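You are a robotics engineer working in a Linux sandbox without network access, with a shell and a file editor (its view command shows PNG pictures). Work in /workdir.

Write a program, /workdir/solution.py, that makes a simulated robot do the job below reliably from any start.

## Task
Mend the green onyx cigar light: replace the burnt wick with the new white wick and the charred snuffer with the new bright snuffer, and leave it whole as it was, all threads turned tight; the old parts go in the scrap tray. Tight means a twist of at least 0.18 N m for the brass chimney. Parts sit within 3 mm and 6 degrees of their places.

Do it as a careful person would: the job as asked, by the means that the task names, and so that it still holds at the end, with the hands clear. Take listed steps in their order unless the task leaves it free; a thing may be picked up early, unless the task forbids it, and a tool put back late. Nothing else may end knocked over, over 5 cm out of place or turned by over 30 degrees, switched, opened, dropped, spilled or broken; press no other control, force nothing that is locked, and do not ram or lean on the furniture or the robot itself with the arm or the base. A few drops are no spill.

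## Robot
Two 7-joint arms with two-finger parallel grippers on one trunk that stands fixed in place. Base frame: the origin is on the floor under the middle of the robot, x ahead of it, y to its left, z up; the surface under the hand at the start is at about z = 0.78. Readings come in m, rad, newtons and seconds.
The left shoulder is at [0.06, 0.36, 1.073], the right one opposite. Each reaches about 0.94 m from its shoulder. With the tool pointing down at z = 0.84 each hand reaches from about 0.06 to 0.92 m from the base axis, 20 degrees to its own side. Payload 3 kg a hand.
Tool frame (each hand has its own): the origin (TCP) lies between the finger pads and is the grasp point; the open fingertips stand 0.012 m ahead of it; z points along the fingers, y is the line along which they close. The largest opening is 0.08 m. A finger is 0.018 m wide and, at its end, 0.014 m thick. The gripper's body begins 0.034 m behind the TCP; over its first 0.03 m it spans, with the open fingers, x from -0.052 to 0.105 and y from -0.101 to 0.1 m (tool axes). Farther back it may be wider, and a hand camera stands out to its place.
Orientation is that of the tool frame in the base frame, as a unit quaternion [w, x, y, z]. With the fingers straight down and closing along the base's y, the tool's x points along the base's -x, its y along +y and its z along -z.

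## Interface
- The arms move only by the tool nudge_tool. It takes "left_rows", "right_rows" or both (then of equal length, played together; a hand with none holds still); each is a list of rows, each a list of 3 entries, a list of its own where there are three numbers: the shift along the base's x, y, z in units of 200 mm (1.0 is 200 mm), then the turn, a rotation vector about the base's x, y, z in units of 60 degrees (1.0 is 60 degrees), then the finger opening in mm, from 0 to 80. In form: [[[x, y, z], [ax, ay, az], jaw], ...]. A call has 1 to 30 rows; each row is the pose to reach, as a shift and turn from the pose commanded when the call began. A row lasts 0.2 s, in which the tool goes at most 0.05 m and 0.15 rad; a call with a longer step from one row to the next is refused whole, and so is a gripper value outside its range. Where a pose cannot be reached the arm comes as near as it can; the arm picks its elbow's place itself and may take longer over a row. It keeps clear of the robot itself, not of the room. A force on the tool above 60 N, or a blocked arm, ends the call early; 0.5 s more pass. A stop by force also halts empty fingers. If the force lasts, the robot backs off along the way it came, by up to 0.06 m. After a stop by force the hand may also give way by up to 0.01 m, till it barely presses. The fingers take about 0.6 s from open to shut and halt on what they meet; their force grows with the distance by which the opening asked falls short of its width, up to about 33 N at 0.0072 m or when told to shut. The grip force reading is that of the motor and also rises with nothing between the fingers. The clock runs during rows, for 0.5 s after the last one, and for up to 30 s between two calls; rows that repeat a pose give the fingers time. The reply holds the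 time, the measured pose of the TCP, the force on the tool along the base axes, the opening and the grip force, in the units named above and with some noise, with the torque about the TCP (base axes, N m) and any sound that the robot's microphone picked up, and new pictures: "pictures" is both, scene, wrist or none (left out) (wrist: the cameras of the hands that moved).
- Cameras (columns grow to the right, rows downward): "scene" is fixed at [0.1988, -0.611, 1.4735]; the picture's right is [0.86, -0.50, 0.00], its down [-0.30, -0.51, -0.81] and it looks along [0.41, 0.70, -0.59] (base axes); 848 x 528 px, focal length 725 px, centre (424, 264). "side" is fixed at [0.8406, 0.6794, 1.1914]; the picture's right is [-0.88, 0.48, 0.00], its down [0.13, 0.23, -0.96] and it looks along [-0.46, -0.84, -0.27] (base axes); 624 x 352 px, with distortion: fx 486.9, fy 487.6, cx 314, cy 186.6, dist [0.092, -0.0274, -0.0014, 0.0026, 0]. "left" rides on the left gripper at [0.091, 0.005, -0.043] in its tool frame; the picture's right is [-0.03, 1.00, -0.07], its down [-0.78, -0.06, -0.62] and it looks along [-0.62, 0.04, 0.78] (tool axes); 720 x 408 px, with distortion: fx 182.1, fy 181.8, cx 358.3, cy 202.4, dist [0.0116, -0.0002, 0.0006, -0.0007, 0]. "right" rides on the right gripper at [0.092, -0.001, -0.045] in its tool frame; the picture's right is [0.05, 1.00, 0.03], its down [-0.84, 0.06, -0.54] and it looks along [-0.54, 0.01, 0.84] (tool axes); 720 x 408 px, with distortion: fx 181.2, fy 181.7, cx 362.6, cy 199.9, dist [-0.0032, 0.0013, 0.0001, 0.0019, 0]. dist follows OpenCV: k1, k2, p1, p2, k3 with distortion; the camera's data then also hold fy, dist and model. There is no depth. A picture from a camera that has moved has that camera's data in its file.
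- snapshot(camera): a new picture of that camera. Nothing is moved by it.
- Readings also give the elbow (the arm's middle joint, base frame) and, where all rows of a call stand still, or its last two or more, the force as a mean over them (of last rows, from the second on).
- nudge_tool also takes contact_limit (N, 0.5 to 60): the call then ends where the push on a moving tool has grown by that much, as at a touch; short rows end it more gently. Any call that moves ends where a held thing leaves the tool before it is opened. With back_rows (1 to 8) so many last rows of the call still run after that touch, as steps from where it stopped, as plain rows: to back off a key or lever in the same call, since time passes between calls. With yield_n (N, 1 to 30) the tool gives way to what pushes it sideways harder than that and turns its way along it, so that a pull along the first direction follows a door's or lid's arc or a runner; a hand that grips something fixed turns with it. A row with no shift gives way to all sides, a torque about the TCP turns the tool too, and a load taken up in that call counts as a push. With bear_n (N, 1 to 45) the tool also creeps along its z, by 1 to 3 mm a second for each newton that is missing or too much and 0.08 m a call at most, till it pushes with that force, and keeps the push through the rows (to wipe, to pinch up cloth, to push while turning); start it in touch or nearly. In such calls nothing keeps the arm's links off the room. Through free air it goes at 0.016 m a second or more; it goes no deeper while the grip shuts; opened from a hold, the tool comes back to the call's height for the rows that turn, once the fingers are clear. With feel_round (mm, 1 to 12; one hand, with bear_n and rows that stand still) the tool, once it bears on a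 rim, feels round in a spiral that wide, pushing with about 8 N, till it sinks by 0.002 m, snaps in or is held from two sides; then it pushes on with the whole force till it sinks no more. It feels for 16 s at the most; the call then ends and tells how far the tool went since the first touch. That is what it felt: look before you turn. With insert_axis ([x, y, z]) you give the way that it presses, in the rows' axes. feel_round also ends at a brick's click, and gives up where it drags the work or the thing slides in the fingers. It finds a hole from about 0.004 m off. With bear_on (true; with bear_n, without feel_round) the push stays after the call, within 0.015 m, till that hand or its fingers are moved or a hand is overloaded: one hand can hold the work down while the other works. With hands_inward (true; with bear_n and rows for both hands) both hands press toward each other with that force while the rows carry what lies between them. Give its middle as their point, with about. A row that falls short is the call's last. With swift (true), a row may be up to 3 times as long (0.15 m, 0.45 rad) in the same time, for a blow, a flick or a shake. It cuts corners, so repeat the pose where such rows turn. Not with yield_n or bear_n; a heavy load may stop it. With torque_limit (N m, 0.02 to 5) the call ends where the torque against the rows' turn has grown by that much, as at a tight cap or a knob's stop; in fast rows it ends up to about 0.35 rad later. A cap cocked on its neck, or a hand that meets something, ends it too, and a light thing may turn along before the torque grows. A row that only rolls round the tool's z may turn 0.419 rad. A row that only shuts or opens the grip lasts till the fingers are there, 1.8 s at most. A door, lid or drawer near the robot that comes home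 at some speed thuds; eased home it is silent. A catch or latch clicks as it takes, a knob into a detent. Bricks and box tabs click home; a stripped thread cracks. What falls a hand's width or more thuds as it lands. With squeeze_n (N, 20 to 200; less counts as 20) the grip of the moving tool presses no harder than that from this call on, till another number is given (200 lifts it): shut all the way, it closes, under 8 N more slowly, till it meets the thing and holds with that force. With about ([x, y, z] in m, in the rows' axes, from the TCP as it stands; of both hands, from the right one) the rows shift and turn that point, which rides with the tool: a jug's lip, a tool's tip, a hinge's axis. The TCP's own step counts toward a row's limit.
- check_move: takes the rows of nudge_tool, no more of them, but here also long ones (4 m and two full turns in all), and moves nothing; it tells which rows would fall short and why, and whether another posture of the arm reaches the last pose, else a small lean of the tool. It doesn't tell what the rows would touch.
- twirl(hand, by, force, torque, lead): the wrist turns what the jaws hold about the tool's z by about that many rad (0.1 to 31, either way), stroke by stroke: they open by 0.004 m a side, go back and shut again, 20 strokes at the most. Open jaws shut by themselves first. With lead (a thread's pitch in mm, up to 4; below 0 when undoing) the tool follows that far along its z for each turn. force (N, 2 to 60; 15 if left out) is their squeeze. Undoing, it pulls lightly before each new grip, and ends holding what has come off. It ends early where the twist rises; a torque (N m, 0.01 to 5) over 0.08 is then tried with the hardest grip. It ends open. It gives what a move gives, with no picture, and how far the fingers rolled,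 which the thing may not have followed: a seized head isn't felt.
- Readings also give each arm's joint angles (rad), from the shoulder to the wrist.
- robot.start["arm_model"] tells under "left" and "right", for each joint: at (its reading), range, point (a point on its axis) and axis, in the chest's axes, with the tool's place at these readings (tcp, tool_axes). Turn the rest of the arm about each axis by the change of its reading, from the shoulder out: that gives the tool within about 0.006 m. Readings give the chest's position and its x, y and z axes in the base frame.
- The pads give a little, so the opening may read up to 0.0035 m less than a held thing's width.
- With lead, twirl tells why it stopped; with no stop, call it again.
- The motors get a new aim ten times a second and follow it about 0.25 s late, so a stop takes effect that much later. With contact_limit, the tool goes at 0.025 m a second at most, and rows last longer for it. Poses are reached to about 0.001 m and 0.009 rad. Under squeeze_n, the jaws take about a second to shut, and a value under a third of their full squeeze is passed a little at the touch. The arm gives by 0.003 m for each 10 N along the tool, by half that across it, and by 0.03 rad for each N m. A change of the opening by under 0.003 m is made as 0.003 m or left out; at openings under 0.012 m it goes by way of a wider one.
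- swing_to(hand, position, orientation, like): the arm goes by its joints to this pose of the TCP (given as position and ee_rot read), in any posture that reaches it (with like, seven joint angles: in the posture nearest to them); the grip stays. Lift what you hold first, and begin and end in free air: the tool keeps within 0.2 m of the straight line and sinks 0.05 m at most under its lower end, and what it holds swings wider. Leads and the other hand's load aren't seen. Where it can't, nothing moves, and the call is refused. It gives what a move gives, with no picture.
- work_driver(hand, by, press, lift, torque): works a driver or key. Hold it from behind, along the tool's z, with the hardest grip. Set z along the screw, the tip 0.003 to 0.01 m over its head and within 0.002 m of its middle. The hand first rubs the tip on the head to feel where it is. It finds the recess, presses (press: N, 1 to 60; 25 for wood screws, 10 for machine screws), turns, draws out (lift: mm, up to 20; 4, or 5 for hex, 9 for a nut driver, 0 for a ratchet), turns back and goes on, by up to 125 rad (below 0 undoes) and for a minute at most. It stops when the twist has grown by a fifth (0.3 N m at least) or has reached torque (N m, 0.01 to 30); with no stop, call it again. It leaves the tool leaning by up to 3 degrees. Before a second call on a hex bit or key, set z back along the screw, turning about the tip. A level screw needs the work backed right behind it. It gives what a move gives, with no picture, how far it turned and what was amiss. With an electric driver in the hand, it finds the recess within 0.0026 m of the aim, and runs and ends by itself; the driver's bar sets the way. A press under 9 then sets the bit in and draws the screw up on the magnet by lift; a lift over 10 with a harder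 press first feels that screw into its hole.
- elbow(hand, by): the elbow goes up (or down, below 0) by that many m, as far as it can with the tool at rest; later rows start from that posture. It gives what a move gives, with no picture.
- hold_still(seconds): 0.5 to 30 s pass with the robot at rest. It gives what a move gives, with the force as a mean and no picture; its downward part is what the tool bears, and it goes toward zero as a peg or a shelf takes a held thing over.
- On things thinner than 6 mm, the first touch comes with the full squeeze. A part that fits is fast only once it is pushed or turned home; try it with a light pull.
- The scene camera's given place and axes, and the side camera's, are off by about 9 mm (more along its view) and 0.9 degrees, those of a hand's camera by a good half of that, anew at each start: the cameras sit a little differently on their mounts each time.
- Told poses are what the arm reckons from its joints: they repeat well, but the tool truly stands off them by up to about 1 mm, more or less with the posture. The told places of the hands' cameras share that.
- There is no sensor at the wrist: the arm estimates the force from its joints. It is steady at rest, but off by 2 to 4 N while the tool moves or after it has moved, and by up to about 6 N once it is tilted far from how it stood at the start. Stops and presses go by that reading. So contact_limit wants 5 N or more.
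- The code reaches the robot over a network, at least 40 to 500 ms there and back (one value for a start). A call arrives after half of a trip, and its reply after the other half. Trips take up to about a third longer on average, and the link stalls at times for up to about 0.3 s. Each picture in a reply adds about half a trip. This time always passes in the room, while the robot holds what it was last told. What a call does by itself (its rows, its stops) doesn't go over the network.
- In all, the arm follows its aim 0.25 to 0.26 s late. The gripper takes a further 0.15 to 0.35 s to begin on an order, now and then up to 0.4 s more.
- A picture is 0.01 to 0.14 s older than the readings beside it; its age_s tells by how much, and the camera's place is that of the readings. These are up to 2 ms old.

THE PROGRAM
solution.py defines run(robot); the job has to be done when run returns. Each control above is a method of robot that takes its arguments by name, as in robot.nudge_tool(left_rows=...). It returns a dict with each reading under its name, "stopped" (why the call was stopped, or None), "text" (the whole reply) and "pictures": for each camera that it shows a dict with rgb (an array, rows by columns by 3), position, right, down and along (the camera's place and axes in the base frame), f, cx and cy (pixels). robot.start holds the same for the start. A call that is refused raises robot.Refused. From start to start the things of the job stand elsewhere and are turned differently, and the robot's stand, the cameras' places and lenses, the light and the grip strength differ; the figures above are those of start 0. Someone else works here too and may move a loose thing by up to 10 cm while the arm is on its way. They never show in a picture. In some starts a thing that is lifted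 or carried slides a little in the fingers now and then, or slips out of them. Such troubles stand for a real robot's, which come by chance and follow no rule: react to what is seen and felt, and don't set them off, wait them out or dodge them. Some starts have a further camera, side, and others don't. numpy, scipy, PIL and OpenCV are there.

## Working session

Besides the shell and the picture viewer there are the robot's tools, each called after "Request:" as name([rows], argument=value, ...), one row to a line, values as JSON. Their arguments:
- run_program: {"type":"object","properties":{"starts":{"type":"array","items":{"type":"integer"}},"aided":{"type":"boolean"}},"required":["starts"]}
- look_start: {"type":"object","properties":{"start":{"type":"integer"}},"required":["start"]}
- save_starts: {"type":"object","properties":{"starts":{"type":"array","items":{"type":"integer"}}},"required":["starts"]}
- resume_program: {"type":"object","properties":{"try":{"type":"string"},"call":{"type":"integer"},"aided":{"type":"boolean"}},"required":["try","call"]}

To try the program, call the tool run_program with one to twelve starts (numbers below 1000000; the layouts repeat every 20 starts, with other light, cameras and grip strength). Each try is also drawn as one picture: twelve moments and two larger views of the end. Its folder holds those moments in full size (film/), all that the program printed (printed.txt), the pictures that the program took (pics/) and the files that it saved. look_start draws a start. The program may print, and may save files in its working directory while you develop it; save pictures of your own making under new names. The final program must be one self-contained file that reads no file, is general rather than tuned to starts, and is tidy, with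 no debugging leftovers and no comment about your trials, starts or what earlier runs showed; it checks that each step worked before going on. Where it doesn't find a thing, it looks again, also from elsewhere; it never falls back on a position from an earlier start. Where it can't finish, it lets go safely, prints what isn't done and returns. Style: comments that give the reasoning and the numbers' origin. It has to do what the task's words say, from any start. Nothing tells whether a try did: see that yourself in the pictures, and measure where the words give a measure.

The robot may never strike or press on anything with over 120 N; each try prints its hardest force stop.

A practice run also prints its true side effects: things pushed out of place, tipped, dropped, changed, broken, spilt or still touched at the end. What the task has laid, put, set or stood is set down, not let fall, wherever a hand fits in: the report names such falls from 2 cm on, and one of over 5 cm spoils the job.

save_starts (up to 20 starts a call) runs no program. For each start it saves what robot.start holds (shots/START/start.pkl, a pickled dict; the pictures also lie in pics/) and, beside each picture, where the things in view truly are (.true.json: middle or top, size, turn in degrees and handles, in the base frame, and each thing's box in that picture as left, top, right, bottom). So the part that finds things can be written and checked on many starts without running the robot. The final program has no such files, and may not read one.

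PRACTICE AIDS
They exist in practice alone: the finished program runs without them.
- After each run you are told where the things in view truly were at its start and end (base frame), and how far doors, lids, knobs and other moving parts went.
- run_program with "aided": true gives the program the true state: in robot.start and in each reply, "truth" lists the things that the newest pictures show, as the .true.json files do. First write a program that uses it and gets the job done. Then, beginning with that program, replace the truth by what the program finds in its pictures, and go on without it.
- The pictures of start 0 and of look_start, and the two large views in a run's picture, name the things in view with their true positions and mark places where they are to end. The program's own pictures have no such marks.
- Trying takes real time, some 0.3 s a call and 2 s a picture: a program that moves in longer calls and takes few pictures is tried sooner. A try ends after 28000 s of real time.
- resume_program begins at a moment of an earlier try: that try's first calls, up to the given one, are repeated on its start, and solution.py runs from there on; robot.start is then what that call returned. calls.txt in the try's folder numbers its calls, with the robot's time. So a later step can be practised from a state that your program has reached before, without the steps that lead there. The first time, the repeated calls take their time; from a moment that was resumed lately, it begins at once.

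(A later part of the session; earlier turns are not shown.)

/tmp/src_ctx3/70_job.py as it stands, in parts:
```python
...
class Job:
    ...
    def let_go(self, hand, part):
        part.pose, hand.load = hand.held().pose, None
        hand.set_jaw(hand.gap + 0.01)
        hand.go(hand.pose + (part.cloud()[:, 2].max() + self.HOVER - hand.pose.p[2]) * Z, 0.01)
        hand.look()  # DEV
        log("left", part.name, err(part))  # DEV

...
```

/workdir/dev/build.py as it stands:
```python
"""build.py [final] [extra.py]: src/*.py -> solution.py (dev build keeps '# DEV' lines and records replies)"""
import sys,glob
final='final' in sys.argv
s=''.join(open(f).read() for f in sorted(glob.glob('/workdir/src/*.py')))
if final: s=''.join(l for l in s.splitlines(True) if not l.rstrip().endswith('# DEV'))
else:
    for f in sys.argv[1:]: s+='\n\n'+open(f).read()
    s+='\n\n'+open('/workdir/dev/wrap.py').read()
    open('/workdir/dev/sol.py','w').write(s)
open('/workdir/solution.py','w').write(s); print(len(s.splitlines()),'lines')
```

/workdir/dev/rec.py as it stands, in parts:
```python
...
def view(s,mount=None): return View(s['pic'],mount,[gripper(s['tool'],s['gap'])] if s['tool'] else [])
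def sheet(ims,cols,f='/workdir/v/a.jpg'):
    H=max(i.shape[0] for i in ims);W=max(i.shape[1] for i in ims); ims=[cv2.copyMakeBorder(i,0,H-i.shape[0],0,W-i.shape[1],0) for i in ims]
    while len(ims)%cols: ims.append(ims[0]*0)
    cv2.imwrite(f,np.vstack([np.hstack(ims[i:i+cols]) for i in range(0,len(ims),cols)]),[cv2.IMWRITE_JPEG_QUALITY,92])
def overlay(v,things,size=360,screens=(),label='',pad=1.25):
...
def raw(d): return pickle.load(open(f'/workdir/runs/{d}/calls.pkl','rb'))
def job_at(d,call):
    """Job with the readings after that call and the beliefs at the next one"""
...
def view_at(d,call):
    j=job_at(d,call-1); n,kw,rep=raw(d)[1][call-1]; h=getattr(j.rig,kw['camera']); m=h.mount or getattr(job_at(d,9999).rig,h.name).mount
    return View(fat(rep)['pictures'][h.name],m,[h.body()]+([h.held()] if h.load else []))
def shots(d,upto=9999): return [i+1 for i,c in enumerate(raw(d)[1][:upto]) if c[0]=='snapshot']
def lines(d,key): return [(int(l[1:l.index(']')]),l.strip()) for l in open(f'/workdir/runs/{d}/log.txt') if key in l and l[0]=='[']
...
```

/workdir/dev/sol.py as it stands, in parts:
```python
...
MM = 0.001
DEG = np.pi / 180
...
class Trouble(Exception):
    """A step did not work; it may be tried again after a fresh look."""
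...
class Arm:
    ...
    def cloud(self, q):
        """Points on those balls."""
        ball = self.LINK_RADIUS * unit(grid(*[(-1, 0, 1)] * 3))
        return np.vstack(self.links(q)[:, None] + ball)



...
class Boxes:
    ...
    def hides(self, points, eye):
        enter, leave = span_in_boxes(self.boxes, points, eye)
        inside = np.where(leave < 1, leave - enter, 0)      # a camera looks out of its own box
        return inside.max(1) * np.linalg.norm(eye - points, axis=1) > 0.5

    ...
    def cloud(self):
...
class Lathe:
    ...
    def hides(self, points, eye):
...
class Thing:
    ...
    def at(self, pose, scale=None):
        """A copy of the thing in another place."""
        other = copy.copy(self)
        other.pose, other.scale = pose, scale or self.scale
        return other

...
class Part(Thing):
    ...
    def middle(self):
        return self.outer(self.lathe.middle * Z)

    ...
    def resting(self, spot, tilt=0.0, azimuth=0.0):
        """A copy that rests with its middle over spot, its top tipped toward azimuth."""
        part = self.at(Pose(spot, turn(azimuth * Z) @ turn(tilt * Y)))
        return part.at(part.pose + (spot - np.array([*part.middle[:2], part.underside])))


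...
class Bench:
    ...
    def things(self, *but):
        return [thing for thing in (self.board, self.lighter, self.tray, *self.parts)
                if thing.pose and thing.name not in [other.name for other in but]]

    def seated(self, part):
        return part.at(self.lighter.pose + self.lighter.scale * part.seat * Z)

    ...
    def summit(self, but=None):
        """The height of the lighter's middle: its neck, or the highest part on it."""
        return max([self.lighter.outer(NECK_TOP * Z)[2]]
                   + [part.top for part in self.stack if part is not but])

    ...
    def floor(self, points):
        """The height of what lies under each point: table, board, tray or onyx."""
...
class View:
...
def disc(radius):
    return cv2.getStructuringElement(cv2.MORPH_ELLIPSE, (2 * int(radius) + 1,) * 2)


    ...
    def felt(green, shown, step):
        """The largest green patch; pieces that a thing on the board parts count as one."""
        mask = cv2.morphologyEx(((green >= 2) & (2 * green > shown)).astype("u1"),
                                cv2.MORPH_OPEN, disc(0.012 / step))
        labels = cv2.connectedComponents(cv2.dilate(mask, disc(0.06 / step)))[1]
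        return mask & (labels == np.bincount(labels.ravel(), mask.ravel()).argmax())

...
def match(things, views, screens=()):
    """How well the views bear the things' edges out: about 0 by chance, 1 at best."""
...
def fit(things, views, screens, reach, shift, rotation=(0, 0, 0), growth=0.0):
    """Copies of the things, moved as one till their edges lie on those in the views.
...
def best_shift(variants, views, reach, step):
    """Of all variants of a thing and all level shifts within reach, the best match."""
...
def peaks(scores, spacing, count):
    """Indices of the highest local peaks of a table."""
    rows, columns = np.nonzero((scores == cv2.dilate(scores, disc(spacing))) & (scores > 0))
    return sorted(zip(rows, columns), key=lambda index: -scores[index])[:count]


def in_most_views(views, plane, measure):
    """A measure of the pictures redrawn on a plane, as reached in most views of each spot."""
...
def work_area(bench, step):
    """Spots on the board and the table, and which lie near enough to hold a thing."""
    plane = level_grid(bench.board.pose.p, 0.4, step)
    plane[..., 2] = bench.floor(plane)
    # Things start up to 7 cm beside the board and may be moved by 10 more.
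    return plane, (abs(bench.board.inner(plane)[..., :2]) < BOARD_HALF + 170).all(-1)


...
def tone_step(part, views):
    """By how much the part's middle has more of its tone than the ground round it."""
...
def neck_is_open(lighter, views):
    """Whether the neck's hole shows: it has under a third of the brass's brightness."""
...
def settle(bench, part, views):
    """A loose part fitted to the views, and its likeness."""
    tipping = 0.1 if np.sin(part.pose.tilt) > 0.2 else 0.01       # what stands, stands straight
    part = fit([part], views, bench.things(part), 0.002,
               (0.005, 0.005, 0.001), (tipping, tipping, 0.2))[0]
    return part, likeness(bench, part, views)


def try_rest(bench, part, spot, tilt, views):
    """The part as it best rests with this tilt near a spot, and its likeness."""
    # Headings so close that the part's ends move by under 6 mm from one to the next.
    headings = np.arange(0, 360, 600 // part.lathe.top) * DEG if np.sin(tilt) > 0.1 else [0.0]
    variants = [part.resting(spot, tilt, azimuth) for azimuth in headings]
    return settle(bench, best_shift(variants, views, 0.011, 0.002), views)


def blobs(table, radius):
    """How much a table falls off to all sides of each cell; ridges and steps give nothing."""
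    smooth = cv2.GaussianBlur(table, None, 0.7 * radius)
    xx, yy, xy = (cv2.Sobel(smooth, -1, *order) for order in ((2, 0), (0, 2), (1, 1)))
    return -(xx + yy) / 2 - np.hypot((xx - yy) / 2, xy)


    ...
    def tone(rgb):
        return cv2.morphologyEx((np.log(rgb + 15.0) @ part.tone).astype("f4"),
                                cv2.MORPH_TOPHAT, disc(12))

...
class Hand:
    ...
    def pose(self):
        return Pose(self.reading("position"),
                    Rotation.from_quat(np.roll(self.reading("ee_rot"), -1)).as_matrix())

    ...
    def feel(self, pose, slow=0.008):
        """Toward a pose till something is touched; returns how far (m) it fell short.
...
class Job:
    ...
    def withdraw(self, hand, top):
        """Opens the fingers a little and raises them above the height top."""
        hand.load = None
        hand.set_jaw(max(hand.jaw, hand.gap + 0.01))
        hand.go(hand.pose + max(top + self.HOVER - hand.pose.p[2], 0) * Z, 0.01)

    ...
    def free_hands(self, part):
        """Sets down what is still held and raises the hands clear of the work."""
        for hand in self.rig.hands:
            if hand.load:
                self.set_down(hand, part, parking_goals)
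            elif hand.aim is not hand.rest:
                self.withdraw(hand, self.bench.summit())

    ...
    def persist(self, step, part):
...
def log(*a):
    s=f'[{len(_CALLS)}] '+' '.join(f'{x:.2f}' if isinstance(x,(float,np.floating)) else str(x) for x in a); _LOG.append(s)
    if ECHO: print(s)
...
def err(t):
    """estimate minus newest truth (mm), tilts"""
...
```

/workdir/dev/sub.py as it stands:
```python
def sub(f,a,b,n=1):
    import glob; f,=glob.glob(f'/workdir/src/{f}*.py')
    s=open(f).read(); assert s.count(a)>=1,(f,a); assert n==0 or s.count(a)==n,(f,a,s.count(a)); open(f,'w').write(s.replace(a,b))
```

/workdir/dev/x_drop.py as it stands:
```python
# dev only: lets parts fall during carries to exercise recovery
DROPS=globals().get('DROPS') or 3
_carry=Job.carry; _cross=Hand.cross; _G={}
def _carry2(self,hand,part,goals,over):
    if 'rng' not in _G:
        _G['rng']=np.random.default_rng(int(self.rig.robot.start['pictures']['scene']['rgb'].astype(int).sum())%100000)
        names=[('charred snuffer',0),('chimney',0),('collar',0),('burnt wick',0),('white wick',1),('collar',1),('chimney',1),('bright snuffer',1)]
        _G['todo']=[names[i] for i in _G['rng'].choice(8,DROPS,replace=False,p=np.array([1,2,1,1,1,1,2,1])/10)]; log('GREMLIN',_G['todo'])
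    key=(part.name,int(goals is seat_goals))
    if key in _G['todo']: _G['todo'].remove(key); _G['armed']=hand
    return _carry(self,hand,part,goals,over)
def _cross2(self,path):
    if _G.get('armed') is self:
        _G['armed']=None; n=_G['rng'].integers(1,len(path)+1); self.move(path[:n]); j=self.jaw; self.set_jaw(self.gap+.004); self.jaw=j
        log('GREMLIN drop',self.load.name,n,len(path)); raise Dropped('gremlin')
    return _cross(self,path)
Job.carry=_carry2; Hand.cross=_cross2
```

```bash
cd /workdir; cat > /tmp/a.py <<'E'
from sub import sub
sub('47','''def likeness(bench, part, views):
    """The match of a part's edges, raised or lowered by up to 0.25 for its tone."""
    return match([part], views, bench.things(part)) + 0.25 * np.tanh(tone_step(part, views) / 0.5)
''','''def hidden_share(part, eye, screens):
    """How much of a part the screens hide from an eye."""
    probes = part.cloud()[::8] + 2 * MM * Z
    return np.any([screen.hides(probes, eye) for screen in screens], 0).mean()


def likeness(bench, part, views):
    """The match of a part's edges, raised or lowered by up to 0.25 for its tone."""
    others = bench.things(part)
    if hidden_share(part, part.middle + Z, others) > 0.25:      # it would be inside one of them
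        return 0.0
    return match([part], views, others) + 0.25 * np.tanh(tone_step(part, views) / 0.5)
''')
sub('60','''    probes = part.cloud()[::8] + 0.002 * Z
    hidden = [np.any([thing.hides(probes, eye) for thing in bench.things(part)], 0).mean()
              for eye in eyes]
''','''    hidden = [hidden_share(part, eye, bench.things(part)) for eye in eyes]
''')
sub('65','''        seat, screens = bench.seated(part), bench.things(part)
        fits = [fit([seat.at(seat.pose + rise * MM * Z)], self.lighter_views, screens,
                    0.002, 0.002, (0.05, 0.05, 0)) for rise in (0, 4, 8, 12)]
        scores = [match(seen, self.lighter_views, screens) for seen in fits]
        seen, = fits[np.argmax(np.add(scores, (0.08, 0, 0, 0)))]    # in doubt it is right down
''','''        seat, screens, views = bench.seated(part), bench.things(part), self.lighter_views
        raised = [seat.at(seat.pose + rise * MM * Z) for rise in range(0, 25, 2)]
        perched = best_shift(raised[2:], views, 0.014, 0.002)     # a dropped part may stand on a rim
        fits = [fit([guess], views, screens, 0.002, 0.002, (0.05, 0.05, 0))
                for guess in (*raised[:7:2], perched)]
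        scores = [match(seen, views, screens) for seen in fits]
        seen, = fits[np.argmax(scores) if max(scores) > scores[0] + 0.08 else 0]    # in doubt, down
''')
sub('65','neck_is_open(bench.lighter, self.lighter_views)','neck_is_open(bench.lighter, views)')
sub('65','''            spot = np.array([*part.middle[:2], bench.floor(part.middle)])
            tries = [try_rest(bench, part, spot, tilt * DEG, views) for tilt in part.rests]
            same, score = settle(bench, part, views)
            # In doubt it has stayed as it was.
            seen, score = max(tries + [(same, score + 0.1 * (score > self.SURE))],
                              key=lambda pair: pair[1])
            log("locate", part.name, np.array([s for _, s in tries]), score, tone_step(seen, views), err(seen))  # DEV
            if score > self.SURE:
''','''            seen, score = settle(bench, part, views)
            score += 0.1 * (score > self.SURE)      # in doubt it has stayed as it was
            for _ in range(2):      # the second round reaches on from the first one's best
                spot = np.array([*seen.middle[:2], bench.floor(seen.middle)])
                tries = [try_rest(bench, part, spot, tilt * DEG, views) for tilt in part.rests]
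                seen, score = max([(seen, score), *tries], key=lambda pair: pair[1])
            log("locate", part.name, np.array([s for _, s in tries]), score, tone_step(seen, views), err(seen))  # DEV
            # The tone has to add its share, but for the collar, which mirrors the felt.
            if score > self.SURE + 0.13 * (part is not bench.collar):
''')
sub('65','''        if score < self.SURE / 2:
            raise Trouble(f"the {part.name} is not where it was")
''','''        view = views[-1]
        hidden = hidden_share(part, view.pose.p, self.bench.things(part) + view.screens)
        if score < self.SURE / 2 and hidden < 0.5:
            raise Trouble(f"the {part.name} is not where it was")
''')
sub('65','''"""Checks in the newest of the views that a loose part is where it is thought to be."""''','''"""Checks that a loose part is where it is thought to be, if the newest view can tell."""''')
sub('50','''        raise Trouble(f"the {hand.name} hand found no way")''','''        hand.mishaps += 3 * goals       # unlike a chance mishap, this one would come again
        raise Trouble(f"the {hand.name} hand found no way")''')
sub('70','''                step, part = steps[0]
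                try:
                    self.persist(step, part)
                except Trouble:
                    self.free_hands(part)
                    # A lost old part does not hold up the mending; it is sought again last.
                    if step != self.scrap or part in bench.stack:
                        raise
                del steps[0]
''','''                self.persist(*steps[0])
                del steps[0]
''')
E
dev/py /tmp/a.py; python3 dev/build.py; cat > /tmp/a.py <<'E'
from rec import *
import sol; sol.ECHO=False
import glob,sys
for d in sorted(glob.glob('runs/03[678]_*'))[int(sys.argv[1])::2]:
    d=d[5:]; S=shots(d); out=[]
    for c,l in lines(d,'] seat ')+lines(d,'] absent '):
        name=l[l.index(']')+2:l.index(' [')].split(' ',1)[1]
        if 'absent' in l and not any(k==c for k,_ in lines(d,'] lighter ')): continue
        j=job_at(d,c); b=j.bench; part=[p for p in b.parts if p.name==name][0]
        views=[view_at(d,k) for k in S if k<=c][-2:] if 0 else [view_at(d,k) for k in [k for k in S if k<=c][-2:]]
        seat, screens = b.seated(part), b.things(part)
        raised = [seat.at(seat.pose + rise * MM * Z) for rise in range(0, 25, 2)]
        perched = best_shift(raised[2:], views, 0.014, 0.002)
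        fits = [fit([g], views, screens, 0.002, 0.002, (0.05, 0.05, 0)) for g in (raised[0],perched)]
        sc=[match(s,views,screens) for s in fits]
        print(d[1:].replace('start',''),c,l.split()[1],name.replace(' ','_'),'%.2f %.2f'%tuple(sc),((fits[1][0].middle-seat.middle)/MM).round(0))
E
(dev/py /tmp/a.py 0 > /tmp/s0.txt & dev/py /tmp/a.py 1 > /tmp/s1.txt; wait); cat /tmp/s0.txt /tmp/s1.txt | python3 -c "
import sys,collections,numpy as np
D=collections.defaultdict(list)
for l in sys.stdin:
    w=l.split(); D[w[2],w[3]].append((float(w[4]),float(w[5]),w[0]+':'+w[1]))
for k,v in sorted(D.items()):
    a=np.array([x[:2] for x in v]); print(k,len(v),'down',np.percentile(a[:,0],[0,50,100]),'perch',np.percentile(a[:,1],[0,50,90,100]), sorted(v,key=lambda x:x[0]-x[1])[:3])
"
```

```text
2134 lines
('absent', 'bright_snuffer') 24 down [-0.02  0.07  0.71] perch [0.01  0.125 0.615 0.71 ] [(0.0, 0.63, '38_40:552'), (0.03, 0.19, '38_21:300'), (0.02, 0.17, '37_16:223')]
('absent', 'chimney') 21 down [0.   0.09 0.17] perch [0.09 0.2  0.24 0.26] [(0.02, 0.22, '37_13:187'), (0.01, 0.2, '36_10:158'), (0.03, 0.19, '36_7:166')]
('absent', 'collar') 21 down [-0.12  0.01  0.14] perch [0.1  0.19 0.26 0.27] [(-0.1, 0.27, '36_10:138'), (-0.03, 0.27, '38_6:323'), (-0.12, 0.18, '37_13:166')]
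('absent', 'white_wick') 22 down [-0.02   0.075  0.28 ] perch [-0.05   0.08   0.149  0.25 ] [(0.09, 0.25, '37_11:185'), (0.01, 0.11, '38_32:126'), (-0.02, 0.07, '37_18:142')]
('seat', 'bright_snuffer') 19 down [0.43 0.53 0.63] perch [0.15  0.4   0.588 0.63 ] [(0.62, 0.62, '36_15:232'), (0.63, 0.63, '37_11:360'), (0.57, 0.57, '37_17:303')]
('seat', 'charred_snuffer') 6 down [0.06 0.17 0.65] perch [0.23  0.575 0.64  0.65 ] [(0.09, 0.63, '38_40:65'), (0.06, 0.59, '38_40:90'), (0.09, 0.56, '38_40:51')]
('seat', 'chimney') 22 down [0.41 0.66 0.74] perch [0.24 0.52 0.68 0.7 ] [(0.41, 0.42, '38_40:524'), (0.67, 0.68, '37_16:223'), (0.69, 0.69, '37_11:285')]
('seat', 'collar') 23 down [0.14 0.6  0.69] perch [0.21  0.32  0.426 0.69 ] [(0.14, 0.25, '38_40:377'), (0.69, 0.69, '36_15:153'), (0.48, 0.34, '36_19:158')]
('seat', 'white_wick') 21 down [0.2  0.29 0.34] perch [0.11 0.15 0.22 0.27] [(0.2, 0.22, '36_7:146'), (0.21, 0.14, '37_18:163'), (0.34, 0.27, '37_11:207')]
```

```bash
cd /workdir; cat > /tmp/a.py <<'E'
from sub import sub
sub('65','''        scores = [match(seen, views, screens) for seen in fits]
''','''        scores = [match(seen, views, screens) for seen in fits]
        scores[-1] -= 0.1       # what a search gains by chance
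''')
sub('70','''            print(f"Stopped, as {trouble}. Not done:",
                  ", ".join(f"{step.__name__} the {part.name}" for step, part in steps))
        for hand in sorted(self.rig.hands, key=lambda hand: -hand.pose.p[2]):
''','''            print(f"Stopped, as {trouble}. Not done:",
                  ", ".join(f"{step.__name__} the {part.name}" for step, part in steps))
            self.let_go(steps[0][1])
        for hand in sorted(self.rig.hands, key=lambda hand: -hand.pose.p[2]):
''')
sub('70','''    def run(self):
        bench = self.bench
''','''    def let_go(self, part):
        """Frees the hands; a part that cannot be brought to a free spot goes down where it is."""
        with contextlib.suppress(Trouble):
            self.free_hands(part)
        for hand in self.rig.hands:
            if hand.load:
                with contextlib.suppress(Trouble):
                    held = hand.held()
                    hand.feel(hand.pose + (self.bench.floor(held.middle) - held.underside) * Z)
                    self.withdraw(hand, self.bench.summit())

    def run(self):
        bench = self.bench
''')
E
dev/py /tmp/a.py; python3 dev/build.py dev/x_drop.py
```

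```text
2166 lines
```

Request:
run_program(starts=[40,42,44,47,49,51], aided=true)

```text
start 40: the program ran to its end; ended at 688 s after 349 calls; force stops 0; side effects: none; picture: runs/039_start40/film.png
truly, at the start (base frame, m): white wick middle [0.594, -0.194, 0.8], turned 13.0 degrees; brass chimney middle [0.549, -0.019, 0.876], turned -91.0 degrees; bright snuffer middle [0.598, -0.135, 0.809], turned -81.0 degrees; charred snuffer middle [0.549, -0.019, 0.907], turned -91.0 degrees; scrap top [0.427, -0.009, 0.796], turned -168.0 degrees; cotton swab middle [0.678, -0.368, 0.867], turned 131.0 degrees; cotton swab middle [0.663, -0.404, 0.867], turned 131.0 degrees; cotton swab middle [0.716, -0.358, 0.867], turned 131.0 degrees; yellow polishing cloth middle [0.75, 0.075, 0.781], its own corners [[0.657, 0.181, 0.781], [0.643, -0.013, 0.781], [0.837, -0.028, 0.781], [0.851, 0.166, 0.781]], 100% lying open; onyx cigar light body middle [0.549, -0.019, 0.835], turned -91.0 degrees; small screwdriver middle [0.736, -0.329, 0.851], turned -29.0 degrees; wooden tool block middle [0.697, -0.363, 0.802], turned -49.0 degrees; green job board middle [0.498, -0.018, 0.804], turned -91.0 degrees; scrap tray middle [0.427, -0.009, 0.801], turned -168.0 degrees; swab tin lid middle [0.919, 0.064, 0.803], turned to -0.0 degrees (shut 0.0, open 102.0); toothbrush middle [0.728, -0.251, 0.789], turned -26.0 degrees
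truly, at the end (base frame, m): white wick middle [0.545, -0.019, 0.858], turned -146.0 degrees; brass chimney middle [0.545, -0.019, 0.876], turned -12.0 degrees; bright snuffer middle [0.545, -0.019, 0.907], turned -96.0 degrees; burnt wick middle [0.424, 0.016, 0.803], turned 15.0 degrees; charred snuffer middle [0.435, -0.034, 0.814], turned -154.0 degrees; scrap top [0.424, -0.008, 0.796], turned -168.0 degrees; cotton swab middle [0.663, -0.404, 0.867], turned 131.0 degrees; cotton swab middle [0.678, -0.368, 0.867], turned 131.0 degrees; cotton swab middle [0.716, -0.358, 0.867], turned 131.0 degrees
truly, parts that move: swab tin lid turns from 0 (shut) to 102 (open) degrees: -0 at the start, -0 to -0 on the way, -0 at the end
Trouble with the charred snuffer: gremlin.
Trouble with the collar: gremlin.
Trouble with the white wick: gremlin.

start 42: the program ran to its end; ended at 969 s after 443 calls; force stops 0; side effects: tool block was pushed out of place; swab was pushed out of place; dl burnt was dropped, not set down; picture: runs/039_start42/film.png
truly, at the start (base frame, m): white wick middle [0.702, -0.105, 0.769], turned -94.0 degrees; brass chimney middle [0.621, -0.13, 0.833], turned -97.0 degrees; bright snuffer middle [0.565, -0.272, 0.769], turned 86.0 degrees; charred snuffer middle [0.621, -0.13, 0.864], turned -97.0 degrees; scrap top [0.598, 0.001, 0.755], turned 121.0 degrees; cotton swab middle [0.64, -0.424, 0.822], turned 71.0 degrees; cotton swab middle [0.676, -0.419, 0.822], turned 71.0 degrees; scrap tray middle [0.598, 0.001, 0.76], turned 121.0 degrees; cotton swab middle [0.702, -0.445, 0.822], turned 71.0 degrees; small screwdriver middle [0.735, -0.449, 0.807], turned -89.0 degrees; onyx cigar light body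 middle [0.621, -0.13, 0.794], turned -97.0 degrees; wooden tool block middle [0.689, -0.432, 0.76], turned -109.0 degrees; green job board middle [0.573, -0.124, 0.763], turned -97.0 degrees; toothbrush middle [0.781, -0.335, 0.747], turned 14.0 degrees; yellow polishing cloth middle [0.809, -0.042, 0.741], its own corners [[0.723, 0.058, 0.741], [0.709, -0.124, 0.741], [0.891, -0.138, 0.741], [0.905, 0.043, 0.741]], 100% lying open
truly, at the end (base frame, m): white wick middle [0.702, -0.105, 0.769], turned -94.0 degrees; steel wick collar middle [0.517, -0.158, 0.758], turned -122.0 degrees; brass chimney middle [0.526, -0.096, 0.771], turned 82.0 degrees; bright snuffer middle [0.565, -0.272, 0.769], turned 86.0 degrees; burnt wick middle [0.616, -0.077, 0.758], turned -119.0 degrees; charred snuffer middle [0.618, 0.013, 0.773], turned -88.0 degrees; scrap top [0.598, 0.0, 0.755], turned 121.0 degrees; cotton swab middle [0.687, -0.453, 0.835], turned 75.0 degrees
truly, parts that move: swab tin lid turns from 0 (shut) to 102 (open) degrees: -0 at the start, -0 to -0 on the way, -0 at the end
Trouble with the burnt wick: gremlin.
Trouble with the burnt wick: the burnt wick was not found.
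Trouble with the burnt wick: the burnt wick was not found.
Trouble with the burnt wick: the burnt wick was not found.
Trouble with the burnt wick: the burnt wick was not found.
Trouble with the burnt wick: the burnt wick was not found.
Trouble with the burnt wick: the burnt wick was not found.
Stopped, as the burnt wick was not found. Not done: scrap the burnt wick, mount the white wick, mount the collar, mount the chimney, mount the bright snuffer, review the charred snuffer, review the burnt wick

start 44: the program ran to its end; ended at 604 s after 309 calls; force stops 0; side effects: dl charred was dropped, not set down; picture: runs/039_start44/film.png
truly, at the start (base frame, m): white wick middle [0.571, -0.129, 0.805], turned 105.0 degrees; brass chimney middle [0.666, 0.049, 0.882], turned -80.0 degrees; bright snuffer middle [0.736, 0.076, 0.803], turned -173.0 degrees; charred snuffer middle [0.666, 0.049, 0.914], turned -80.0 degrees; scrap top [0.628, 0.185, 0.801], turned 93.0 degrees; scrap tray middle [0.628, 0.185, 0.806], turned 93.0 degrees; onyx cigar light body middle [0.666, 0.049, 0.841], turned -80.0 degrees; green job board middle [0.615, 0.04, 0.809], turned -80.0 degrees; yellow polishing cloth middle [0.828, 0.196, 0.786], its own corners [[0.717, 0.282, 0.786], [0.74, 0.09, 0.786], [0.933, 0.112, 0.786], [0.91, 0.304, 0.786]], 100% lying open; cotton swab middle [0.832, -0.31, 0.863], turned 148.0 degrees
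truly, at the end (base frame, m): white wick middle [0.665, 0.049, 0.864], turned 176.0 degrees; brass chimney middle [0.665, 0.049, 0.882], turned 179.0 degrees; bright snuffer middle [0.665, 0.049, 0.914], turned 31.0 degrees; burnt wick middle [0.651, 0.188, 0.808], turned -93.0 degrees; charred snuffer middle [0.602, 0.182, 0.819], turned -65.0 degrees; scrap top [0.628, 0.185, 0.801], turned 93.0 degrees
truly, parts that move: swab tin lid turns from 0 (shut) to 102 (open) degrees: -0 at the start, -0 to -0 on the way, -0 at the end
Trouble with the charred snuffer: gremlin.
Trouble with the chimney: gremlin.
Trouble with the collar: gremlin.

start 47: the program ran to its end; ended at 937 s after 395 calls; force stops 0; side effects: none; picture: runs/039_start47/film.png
truly, at the start (base frame, m): white wick middle [0.567, -0.102, 0.719], turned -72.0 degrees; brass chimney middle [0.5, -0.056, 0.775], turned -88.0 degrees; bright snuffer middle [0.544, -0.222, 0.718], turned -119.0 degrees; charred snuffer middle [0.5, -0.056, 0.802], turned -88.0 degrees; scrap top [0.474, 0.062, 0.707], turned 79.0 degrees; cotton swab middle [0.616, -0.359, 0.767], turned 129.0 degrees; cotton swab middle [0.602, -0.389, 0.767], turned 129.0 degrees; cotton swab middle [0.648, -0.352, 0.767], turned 129.0 degrees; small screwdriver middle [0.667, -0.328, 0.754], turned -31.0 degrees; wooden tool block middle [0.632, -0.355, 0.712], turned -51.0 degrees; toothbrush middle [0.681, -0.219, 0.701], turned 5.0 degrees; onyx cigar light body middle [0.5, -0.056, 0.74], turned -88.0 degrees; scrap tray middle [0.474, 0.062, 0.711], turned 79.0 degrees; yellow polishing cloth middle [0.678, 0.063, 0.694], its own corners [[0.587, 0.149, 0.694], [0.591, -0.024, 0.694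], [0.764, -0.02, 0.694], [0.76, 0.152, 0.694]], 100% lying open; glass spirit pot middle [0.765, -0.312, 0.708], turned -131.0 degrees; green job board middle [0.458, -0.058, 0.714], turned -88.0 degrees
truly, at the end (base frame, m): white wick middle [0.5, -0.057, 0.76], turned 18.0 degrees; brass chimney middle [0.5, -0.056, 0.775], turned -68.0 degrees; bright snuffer middle [0.5, -0.056, 0.802], turned -42.0 degrees; burnt wick middle [0.453, 0.067, 0.713], turned 177.0 degrees; charred snuffer middle [0.512, 0.043, 0.723], turned -5.0 degrees; scrap top [0.474, 0.062, 0.707], turned 79.0 degrees; cotton swab middle [0.602, -0.389, 0.767], turned 129.0 degrees; cotton swab middle [0.616, -0.359, 0.767], turned 129.0 degrees
truly, parts that move: swab tin lid turns from 0 (shut) to 102 (open) degrees: -0 at the start, -0 to -0 on the way, -0 at the end
Trouble with the charred snuffer: the snuffer did not come off.
Trouble with the charred snuffer: gremlin.
Trouble with the charred snuffer: the charred snuffer is not where it was.
Trouble with the chimney: gremlin.
Trouble with the burnt wick: the burnt wick is not where it was.
Trouble with the bright snuffer: gremlin.

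start 49: the program ran to its end; ended at 846 s after 397 calls; force stops 0; side effects: none; picture: runs/039_start49/film.png
truly, at the start (base frame, m): white wick middle [0.715, -0.184, 0.71], turned -36.0 degrees; brass chimney middle [0.627, -0.086, 0.786], turned -91.0 degrees; bright snuffer middle [0.56, -0.107, 0.729], turned 111.0 degrees; charred snuffer middle [0.627, -0.086, 0.814], turned -91.0 degrees; scrap top [0.594, 0.029, 0.717], turned 75.0 degrees; scrap tray middle [0.594, 0.029, 0.721], turned 75.0 degrees; cotton swab middle [0.698, -0.429, 0.78], turned 100.0 degrees; onyx cigar light body middle [0.627, -0.086, 0.751], turned -91.0 degrees; cotton swab middle [0.726, -0.409, 0.78], turned 100.0 degrees; green job board middle [0.583, -0.085, 0.724], turned -91.0 degrees; yellow polishing cloth middle [0.805, -0.018, 0.704], its own corners [[0.724, 0.08, 0.704], [0.706, -0.093, 0.704], [0.88, -0.112, 0.704], [0.898, 0.061, 0.704]], 100% lying open
truly, at the end (base frame, m): white wick middle [0.626, -0.086, 0.771], turned -171.0 degrees; brass chimney middle [0.626, -0.086, 0.786], turned 108.0 degrees; bright snuffer middle [0.626, -0.086, 0.814], turned 109.0 degrees; burnt wick middle [0.615, 0.023, 0.724], turned -150.0 degrees; charred snuffer middle [0.576, 0.03, 0.733], turned -177.0 degrees; scrap top [0.595, 0.029, 0.717], turned 74.0 degrees
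truly, parts that move: swab tin lid turns from 0 (shut) to 102 (open) degrees: -0 at the start, -0 to -0 on the way, -0 at the end
Trouble with the charred snuffer: gremlin.
Trouble with the collar: gremlin.
Trouble with the chimney: gremlin.

start 51: the program ran to its end; ended at 1143 s after 483 calls; force stops 0; side effects: dl burnt was dropped, not set down; dl chimney was dropped, not set down; picture: runs/039_start51/film.png
truly, at the start (base frame, m): white wick middle [0.624, -0.22, 0.831], turned 123.0 degrees; brass chimney middle [0.531, -0.028, 0.899], turned -86.0 degrees; bright snuffer middle [0.586, -0.168, 0.83], turned -20.0 degrees; charred snuffer middle [0.531, -0.028, 0.932], turned -86.0 degrees; scrap top [0.482, 0.095, 0.816], turned 105.0 degrees; cotton swab middle [0.639, -0.378, 0.88], turned 102.0 degrees; cotton swab middle [0.674, -0.388, 0.88], turned 102.0 degrees; cotton swab middle [0.611, -0.401, 0.88], turned 102.0 degrees; small screwdriver middle [0.703, -0.373, 0.865], turned -58.0 degrees; yellow polishing cloth middle [0.718, 0.088, 0.801], its own corners [[0.609, 0.182, 0.801], [0.622, -0.015, 0.801], [0.82, -0.004, 0.801], [0.807, 0.193, 0.801]], 100% lying open; toothbrush middle [0.725, -0.257, 0.809], turned 10.0 degrees; wooden tool block middle [0.656, -0.383, 0.82], turned -78.0 degrees; scrap tray middle [0.482, 0.095, 0.822], turned 105.0 degrees; onyx cigar light body middle [0.531, -0.028, 0.857], turned -86.0 degrees; swab tin lid middle [0.928, 0.112, 0.821], turned to -0.0 degrees (shut 0.0, open 102.0); swab tin middle [0.928, 0.112, 0.808], turned -91.0 degrees
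truly, at the end (base frame, m): white wick middle [0.738, 0.081, 0.807], turned 80.0 degrees; steel wick collar middle [0.428, -0.078, 0.819], turned -106.0 degrees; brass chimney middle [0.424, -0.012, 0.833], turned 88.0 degrees; bright snuffer middle [0.582, -0.173, 0.83], turned -20.0 degrees; burnt wick middle [0.533, 0.124, 0.825], turned -162.0 degrees; charred snuffer middle [0.457, 0.088, 0.834], turned -106.0 degrees; scrap top [0.482, 0.095, 0.816], turned 105.0 degrees; cotton swab middle [0.611, -0.401, 0.88], turned 102.0 degrees; cotton swab middle [0.639, -0.378, 0.88], turned 102.0 degrees; cotton swab middle [0.674, -0.388, 0.88], turned 102.0 degrees; small screwdriver middle [0.703, -0.373, 0.865], turned -58.0 degrees; wooden tool block middle [0.656, -0.383, 0.82], turned -78.0 degrees
truly, parts that move: swab tin lid turns from 0 (shut) to 102 (open) degrees: -0 at the start, -0 to -0 on the way, -0 at the end; black enamel lighter snuffer lid turns from 0 (shut) to 95 (open) degrees: -0 at the start, -0 to -0 on the way, -0 at the end; brass barley lighter snuffer lid turns from 0 (shut) to 95 (open) degrees: -0 at the start, -0 to -0 on the way, -0 at the end
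Trouble with the chimney: gremlin.
Trouble with the burnt wick: gremlin.
Trouble with the white wick: gremlin.
Trouble with the white wick: the white wick was not found.
Trouble with the white wick: the white wick was not found.
Trouble with the white wick: the white wick was not found.
Trouble with the white wick: the white wick was not found.
Trouble with the white wick: the white wick was not found.
Trouble with the white wick: the white wick was not found.
Stopped, as the white wick was not found. Not done: mount the white wick, mount the collar, mount the chimney, mount the bright snuffer, review the charred snuffer, review the burnt wick
```

```bash
cd /workdir; grep -n "GREMLIN drop" runs/039_start42/log.txt runs/039_start51/log.txt; dev/lg 039_start42 100 170 | head -60
```

```text
runs/039_start42/log.txt:45:[110] GREMLIN drop burnt wick 2 22
runs/039_start51/log.txt:28:[84] GREMLIN drop chimney 4 7
runs/039_start51/log.txt:44:[112] GREMLIN drop burnt wick 13 16
runs/039_start51/log.txt:55:[137] GREMLIN drop white wick 10 26
[100] set down 0.15 [0.1 0.2 0.8]
[103] confirm collar 0.47 [-0.57 0.02 0.07] E[0.1 0.49 0.3 ] tilt 0/0
[103] plan burnt wick right 4.82
[105] lighter 1 0.69 [0.13 -0.31 0. ] E[0.29 -0.44 -0.4 ]
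[107] grip burnt wick right pitch 35.00 off [-0.06 -0.12 0.12] gap -1.77 [-2.5 -0.7 0.3] G 63.2
[110] GREMLIN drop burnt wick 2 22
[110] TROUBLE gremlin
[116] lighter 2 0.54 [0.04 0.85 0. ] E[0.33 0.4 -0.4 ]
[116] seat burnt wick [0.08 0.06 0.05 -0.05 -0.01] [-0.44 0.52 0.42] 0.19 E[4.9 -53.07 57.71] tilt 0/80
[121] locate burnt wick [0. 0.] 0.45 0.91 E[4.12 -56.85 56.9 ] tilt 0/80
[121] guess 0.44 E[-80.91 -234.81 1.15] tilt 86/80
[126] locate burnt wick [0.17 0.3 ] 0.30 0.07 E[-100.85 -249.52 2.2 ] tilt 98/80 age5
[126] guess 0.40 E[-85.36 -19.54 23.29] tilt 0/80 age5
[130] locate burnt wick [0.27 0.24] 0.36 0.72 E[-93.6 -20.7 23.64] tilt 0/80
[130] guess 0.31 E[-70.32 -189.9 1.31] tilt 89/80
[134] locate burnt wick [0.06 0. ] 0.22 0.65 E[-70.42 -190.64 1.39] tilt 88/80
[146] guess 0.49 E[-8.29 134.68 1.04] tilt 90/80
[150] locate burnt wick [0.03 0.29] 0.33 0.17 E[-13. 134.34 1.75] tilt 89/80 age2
[150] guess 0.48 E[-86.94 -22.02 23.66] tilt 0/80 age2
[154] locate burnt wick [0.29 0. ] 0.29 0.60 E[-94.85 -24.66 23.68] tilt 0/80
[154] guess 0.48 E[-29.79 6.98 0.88] tilt 90/80
[158] locate burnt wick [0.03 0.41] 0.44 0.93 E[-26.45 3.54 0.68] tilt 88/80
[172] mount 3922 3303 [2.9 0.59 18.08] [-0.37 0.24 -0.18] 0.53
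[172] guess 0.50 E[-87.25 -16.3 22.77] tilt 0/80
[178] locate burnt wick [0.6 0. ] 0.60 0.93 E[-93.46 -21.21 23.73] tilt 0/80
[178] guess 0.35 E[-93.68 -70.33 23.4 ] tilt 0/80
[182] locate burnt wick [0.42 0.23] 0.42 0.61 E[-88.03 -74.33 23.13] tilt 0/80
[182] guess 0.33 E[154.47 -441.15 11.56] tilt 0/80
[187] locate burnt wick [0.22 0.37] 0.38 0.45 E[165.39 -431.37 -10.55] tilt 91/80
[187] TROUBLE the burnt wick was not found
[201] guess 0.50 E[-78.93 55.38 4.67] tilt 90/80
[205] locate burnt wick [0.14 0.31] 0.39 0.32 E[-78.49 55.92 4.7 ] tilt 93/80
[205] guess 0.48 E[-86.96 -21.87 24.01] tilt 0/80
[209] locate burnt wick [0.31 0.19] 0.32 0.75 E[-93.6 -16.7 23.17] tilt 0/80
[209] guess 0.48 E[-29.9 7.34 0.69] tilt 95/80
[215] locate burnt wick [0.3 0.33] 0.39 0.65 E[-31.16 6.96 0.77] tilt 101/80
[228] guess 0.50 E[-85.92 -17.62 22.9 ] tilt 0/80
[233] locate burnt wick [0.38 0. ] 0.38 0.95 E[-95.1 -22.34 23.14] tilt 0/80
[233] guess 0.32 E[-93.39 -70.03 23.36] tilt 0/80
[237] locate burnt wick [0.42 0.22] 0.42 0.59 E[-88.02 -73.91 23.08] tilt 0/80
[237] TROUBLE the burnt wick was not found
[252] guess 0.50 E[-20.4 17.81 1.57] tilt 93/80
[256] locate burnt wick [-0.12 0.34] 0.45 0.86 E[-21.19 17.64 1.55] tilt 90/80
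[256] guess 0.48 E[-78.74 55.12 4.67] tilt 91/80
[261] locate burnt wick [-0.16 0.46] 0.46 0.22 E[-75.11 51.55 2.04] tilt 91/80
[261] guess 0.43 E[-86.61 -22.35 23.48] tilt 0/80
[265] locate burnt wick [0.48 0. ] 0.48 1.02 E[-91.93 -23.68 23.38] tilt 0/80
[278] guess 0.50 E[-87. -16.91 23.29] tilt 0/80
[285] locate burnt wick [0.41 0. ] 0.41 0.80 E[-88.69 -23.81 22.78] tilt 0/80
[285] TROUBLE the burnt wick was not found
[299] guess 0.48 E[-80.88 56.63 5.14] tilt 87/80
[304] locate burnt wick [0.14 0.41] 0.41 0.39 E[-81.01 56.45 5.91] tilt 87/80
[304] guess 0.45 E[-19.63 18.35 1.5 ] tilt 93/80
[308] locate burnt wick [0.12 0.35] 0.38 0.33 E[-19.95 19.2 0.75] tilt 91/80
[308] guess 0.45 E[-86.46 -22. 23.27] tilt 0/80
[313] locate burnt wick [0.55 0.21] 0.55 0.96 E[-88.52 -17.39 22.72] tilt 0/80
[327] guess 0.49 E[-89.76 -16.74 23.5 ] tilt 0/80
[332] locate burnt wick [0.48 0.08] 0.48 1.08 E[-94.56 -19.68 23.51] tilt 0/80
[332] guess 0.34 E[-93.35 -70.24 23.39] tilt 0/80
[336] locate burnt wick [0.33 0.14] 0.33 0.49 E[-102.79 -69.16 23.41] tilt 0/80
```

View /workdir/runs/039_start42/film.png

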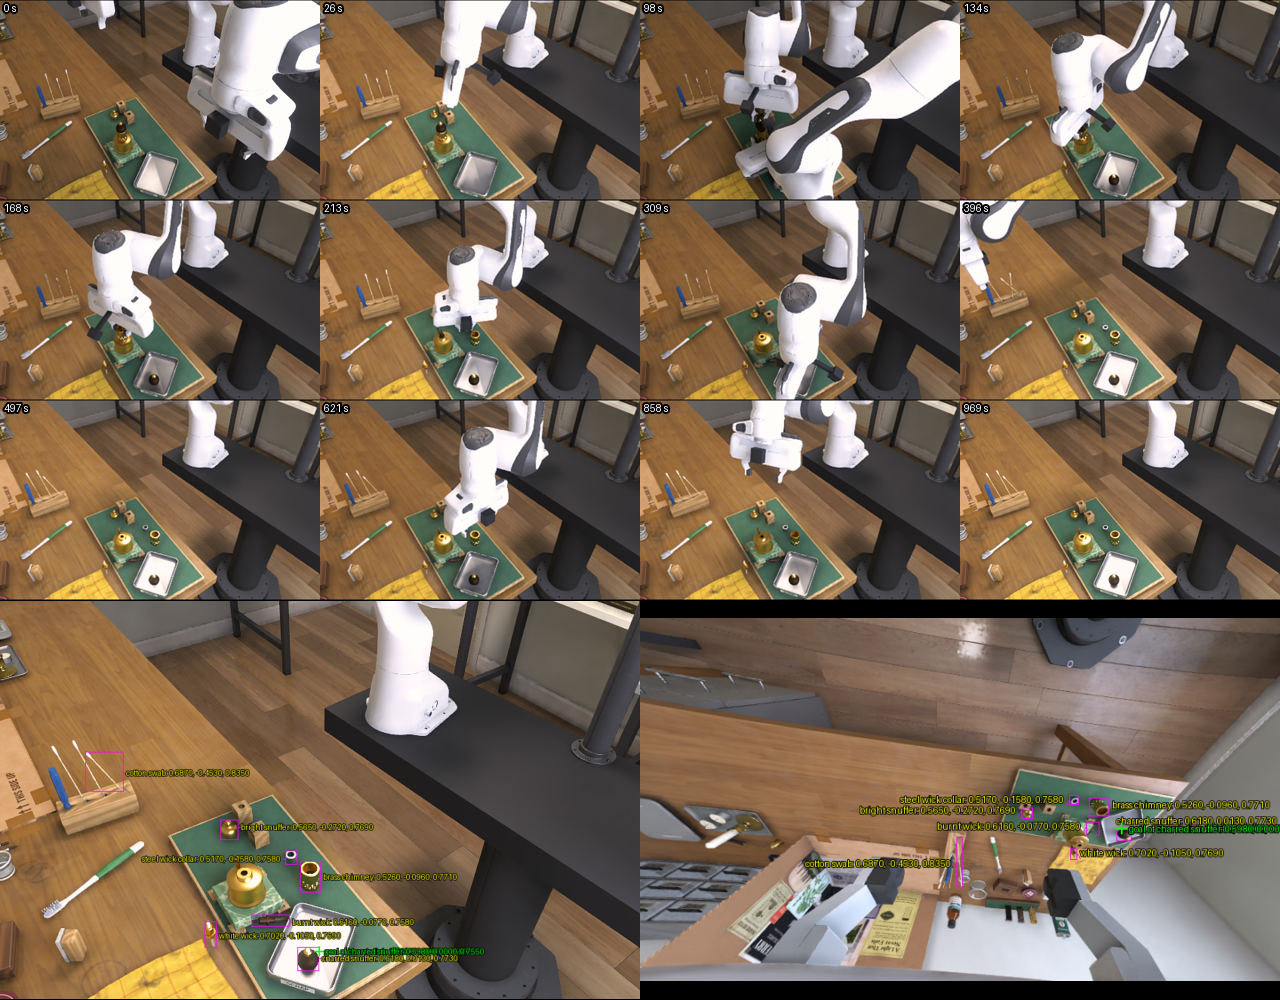

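```bash
cd /workdir; cat > /tmp/a.py <<'E'
from rec import *
import glob
n=0
for f in sorted(glob.glob('runs/0*/calls.pkl')):
    d=f.split('/')[1]
    if d<'031': continue
    first,calls=raw(d); st=dict(first); n+=1
    for i,(nm,kw,rep) in enumerate(calls):
        if 'left the tool' in str(rep.get('stopped')):
            s=rep.get('state'); 
            h='right' if 'right_rows' in kw else 'left'
            both='right_rows' in kw and 'left_rows' in kw
            bz=s['things']['board'][0][0][2] if s else 0
            print(d,i+1,'both' if both else h,s and s['hands'][h][2] and s['hands'][h][2][0],'from',(np.array(st[h+'_position'])-[0,0,bz])/MM,'at',(np.array(rep[h+'_position'])-[0,0,bz])/MM,rep.get('heard'))
        st.update(rep)
print(n)
E
dev/py /tmp/a.py; dev/lg 039_start51 130 170 | head -30
```

```text
034_start12 128 right None from [657.8 -46.4 934.5] at [ 648.3 -127.9  914.7] None
034_start2 40 both None from [ 622.8 -131.5  889.1] at [ 625.1 -131.3  902.5] None
035_start14 139 right white wick from [678.7   18.6   25.28] at [679.    18.   131.78] None
037_start11 58 both None from [533.5 -29.1 142.6] at [538.3 -27.6 164.2] None
038_start21 311 right bright snuffer from [523.3   -4.6   32.37] at [551.5   17.9  153.07] None
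038_start25 39 both None from [667.9  -42.8  129.95] at [670.5  -40.2  147.15] None
038_start40 611 right bright snuffer from [526.8  95.   36. ] at [527.3  95.4 150.6] None
41
[130] locate white wick [0.62 0.23] 0.73 0.71 E[0.93 0.2 0.31] tilt 0/0
[130] plan white wick right 4.38
[132] confirm white wick 0.71 [0.16 0.07 -0.26] E[1.1 0.26 0.05] tilt 0/0
[134] grip white wick right pitch 20.00 off [0.04 0.28 0.18] gap -0.71 [-0.5 0.3 -3.6] G 59.9
[137] GREMLIN drop white wick 10 26
[137] TROUBLE gremlin
[143] locate white wick [0.09 0.22] 0.24 -0.03 E[-141.24 -226.78 13.79] tilt 90/82
[143] guess 0.50 E[0.96 -98.08 1.5 ] tilt 89/82
[147] locate white wick [0.06 0.35] 0.35 0.06 E[-20.15 -99.88 1.49] tilt 90/82
[159] guess 0.41 E[-1.41 -0.34 1.07] tilt 88/82
[163] locate white wick [0.04 0.33] 0.33 -0.16 E[-1.77 0.87 0.9 ] tilt 85/82
[163] guess 0.31 E[-310.23 -63.57 13.96] tilt 90/82
[168] locate white wick [0.12 0.16] 0.19 0.00 E[-296.16 -55.08 13.87] tilt 92/82
[168] guess 0.30 E[-307.65 -94.49 37.49] tilt 0/82
[174] locate white wick [0.36 0.23] 0.36 0.44 E[-316.77 -89.92 38.01] tilt 0/82
[187] mount 2362 1808 [3.03 0.25 -4.65] [0.23 -0.27 0.35] 0.63
[187] guess 0.44 E[-141.8 -272.51 13.49] tilt 85/82
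[192] locate white wick [0.17 0.2 ] 0.24 -0.05 E[-140.58 -272.83 12.03] tilt 81/82
[192] guess 0.43 E[-309.21 -92.38 36.68] tilt 0/82
[197] locate white wick [0.23 0.27] 0.28 0.31 E[-310.38 -94.47 36.7 ] tilt 0/82
[197] guess 0.41 E[-2.32 -0.46 1.19] tilt 87/82
[201] locate white wick [0.03 0.35] 0.41 0.04 E[-1.51 0.14 0.59] tilt 87/82
[201] TROUBLE the white wick was not found
[215] guess 0.39 E[-310.27 -95.85 37.39] tilt 0/82
[219] locate white wick [0.3 0.3] 0.33 0.26 E[-316.3 -93.57 37.29] tilt 0/82
[219] guess 0.39 E[-148.58 -274.06 12.78] tilt 82/82
[223] locate white wick [0.06 0.25] 0.36 0.21 E[-148.65 -272.2 12.55] tilt 81/82
[223] guess 0.30 E[-308.94 -62.73 13.8 ] tilt 88/82
[228] locate white wick [0.11 0.18] 0.18 -0.01 E[-307.59 -45.61 14.42] tilt 90/82
[241] guess 0.44 E[-309.42 -91.94 36.84] tilt 0/82
```

```bash
cd /workdir; cat > /tmp/a.py <<'E'
from rec import *
d='039_start42'
j=job_at(d,146); b=j.bench; part=b.old_wick
S=[k for k in shots(d) if k<=146][-6:]; views=[view_at(d,k) for k in S]
true=np.array([0.616,-0.077,0.758])
spot=np.array([*true[:2],b.floor(true)])
p,s=try_rest(b,part,spot,np.pi/2,views); print(s,(p.middle-true)/MM,p.pose.tilt/DEG,tone_step(p,views),hidden_share(p,p.middle+Z,b.things(p)))
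ims=[overlay(v,[p],300,b.things(p),pad=2) for v in views]
V=[view_at(d,k) for k in shots(d) if 116<k<=121 or 154<k<=158]
for vv in (V[:2],V[2:]):
    q,s=try_rest(b,part,spot,np.pi/2,vv); print(s,(q.middle-true)/MM,q.pose.tilt/DEG,tone_step(q,vv))
    ims+=[overlay(v,[q],300,b.things(p),pad=2) for v in vv]
def tone(rgb): return cv2.morphologyEx((np.log(rgb + 15.0) @ part.tone).astype("f4"), cv2.MORPH_TOPHAT, disc(12))
plane,near=work_area(b,.002); lift=part.resting(np.zeros(3),np.pi/2).middle
T=in_most_views(views,plane+lift,tone); table=blobs(T,3.8)
tops=np.array([plane[i] for i in peaks(table*near,5,60)])
cov=np.any([t.hides(tops+lift,plane[0,0]+100*Z) for t in b.things(part)],0)
print((np.linalg.norm(tops-true,axis=1)/MM).round()[~cov]); print((np.linalg.norm(tops-true,axis=1)/MM).round()[cov])
ims.append(cv2.cvtColor((T[50:350,50:350]*150).clip(0,255).astype('u1'),8))
sheet(ims,4)
E
dev/py /tmp/a.py
```

```text
0.3491845342519589 [ 3.55 -6.17  0.97] 83.82077056835773 0.23287176379147034 0.16666666666666666
0.47309624515396614 [ 3.51 -3.18  1.06] 88.4996595753586 0.5338813693872353
0.0 [ -0.84 -10.15   1.15] 90.52982685586483 0.19220574342225527
[127. 157.  15. 203. 146. 207. 120.  96. 189. 144. 244. 189. 309.  75. 250.  45. 275. 431. 141. 125.  97. 184.  91.  46.  68. 148. 258. 116. 466. 447.  95. 132. 255. 204. 464. 374. 447. 100. 135.
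 344. 237. 133. 205. 205. 158.  27. 193.  92.  37. 291. 273. 247. 160.]
[90. 82. 59. 99. 80. 51. 77.]
```

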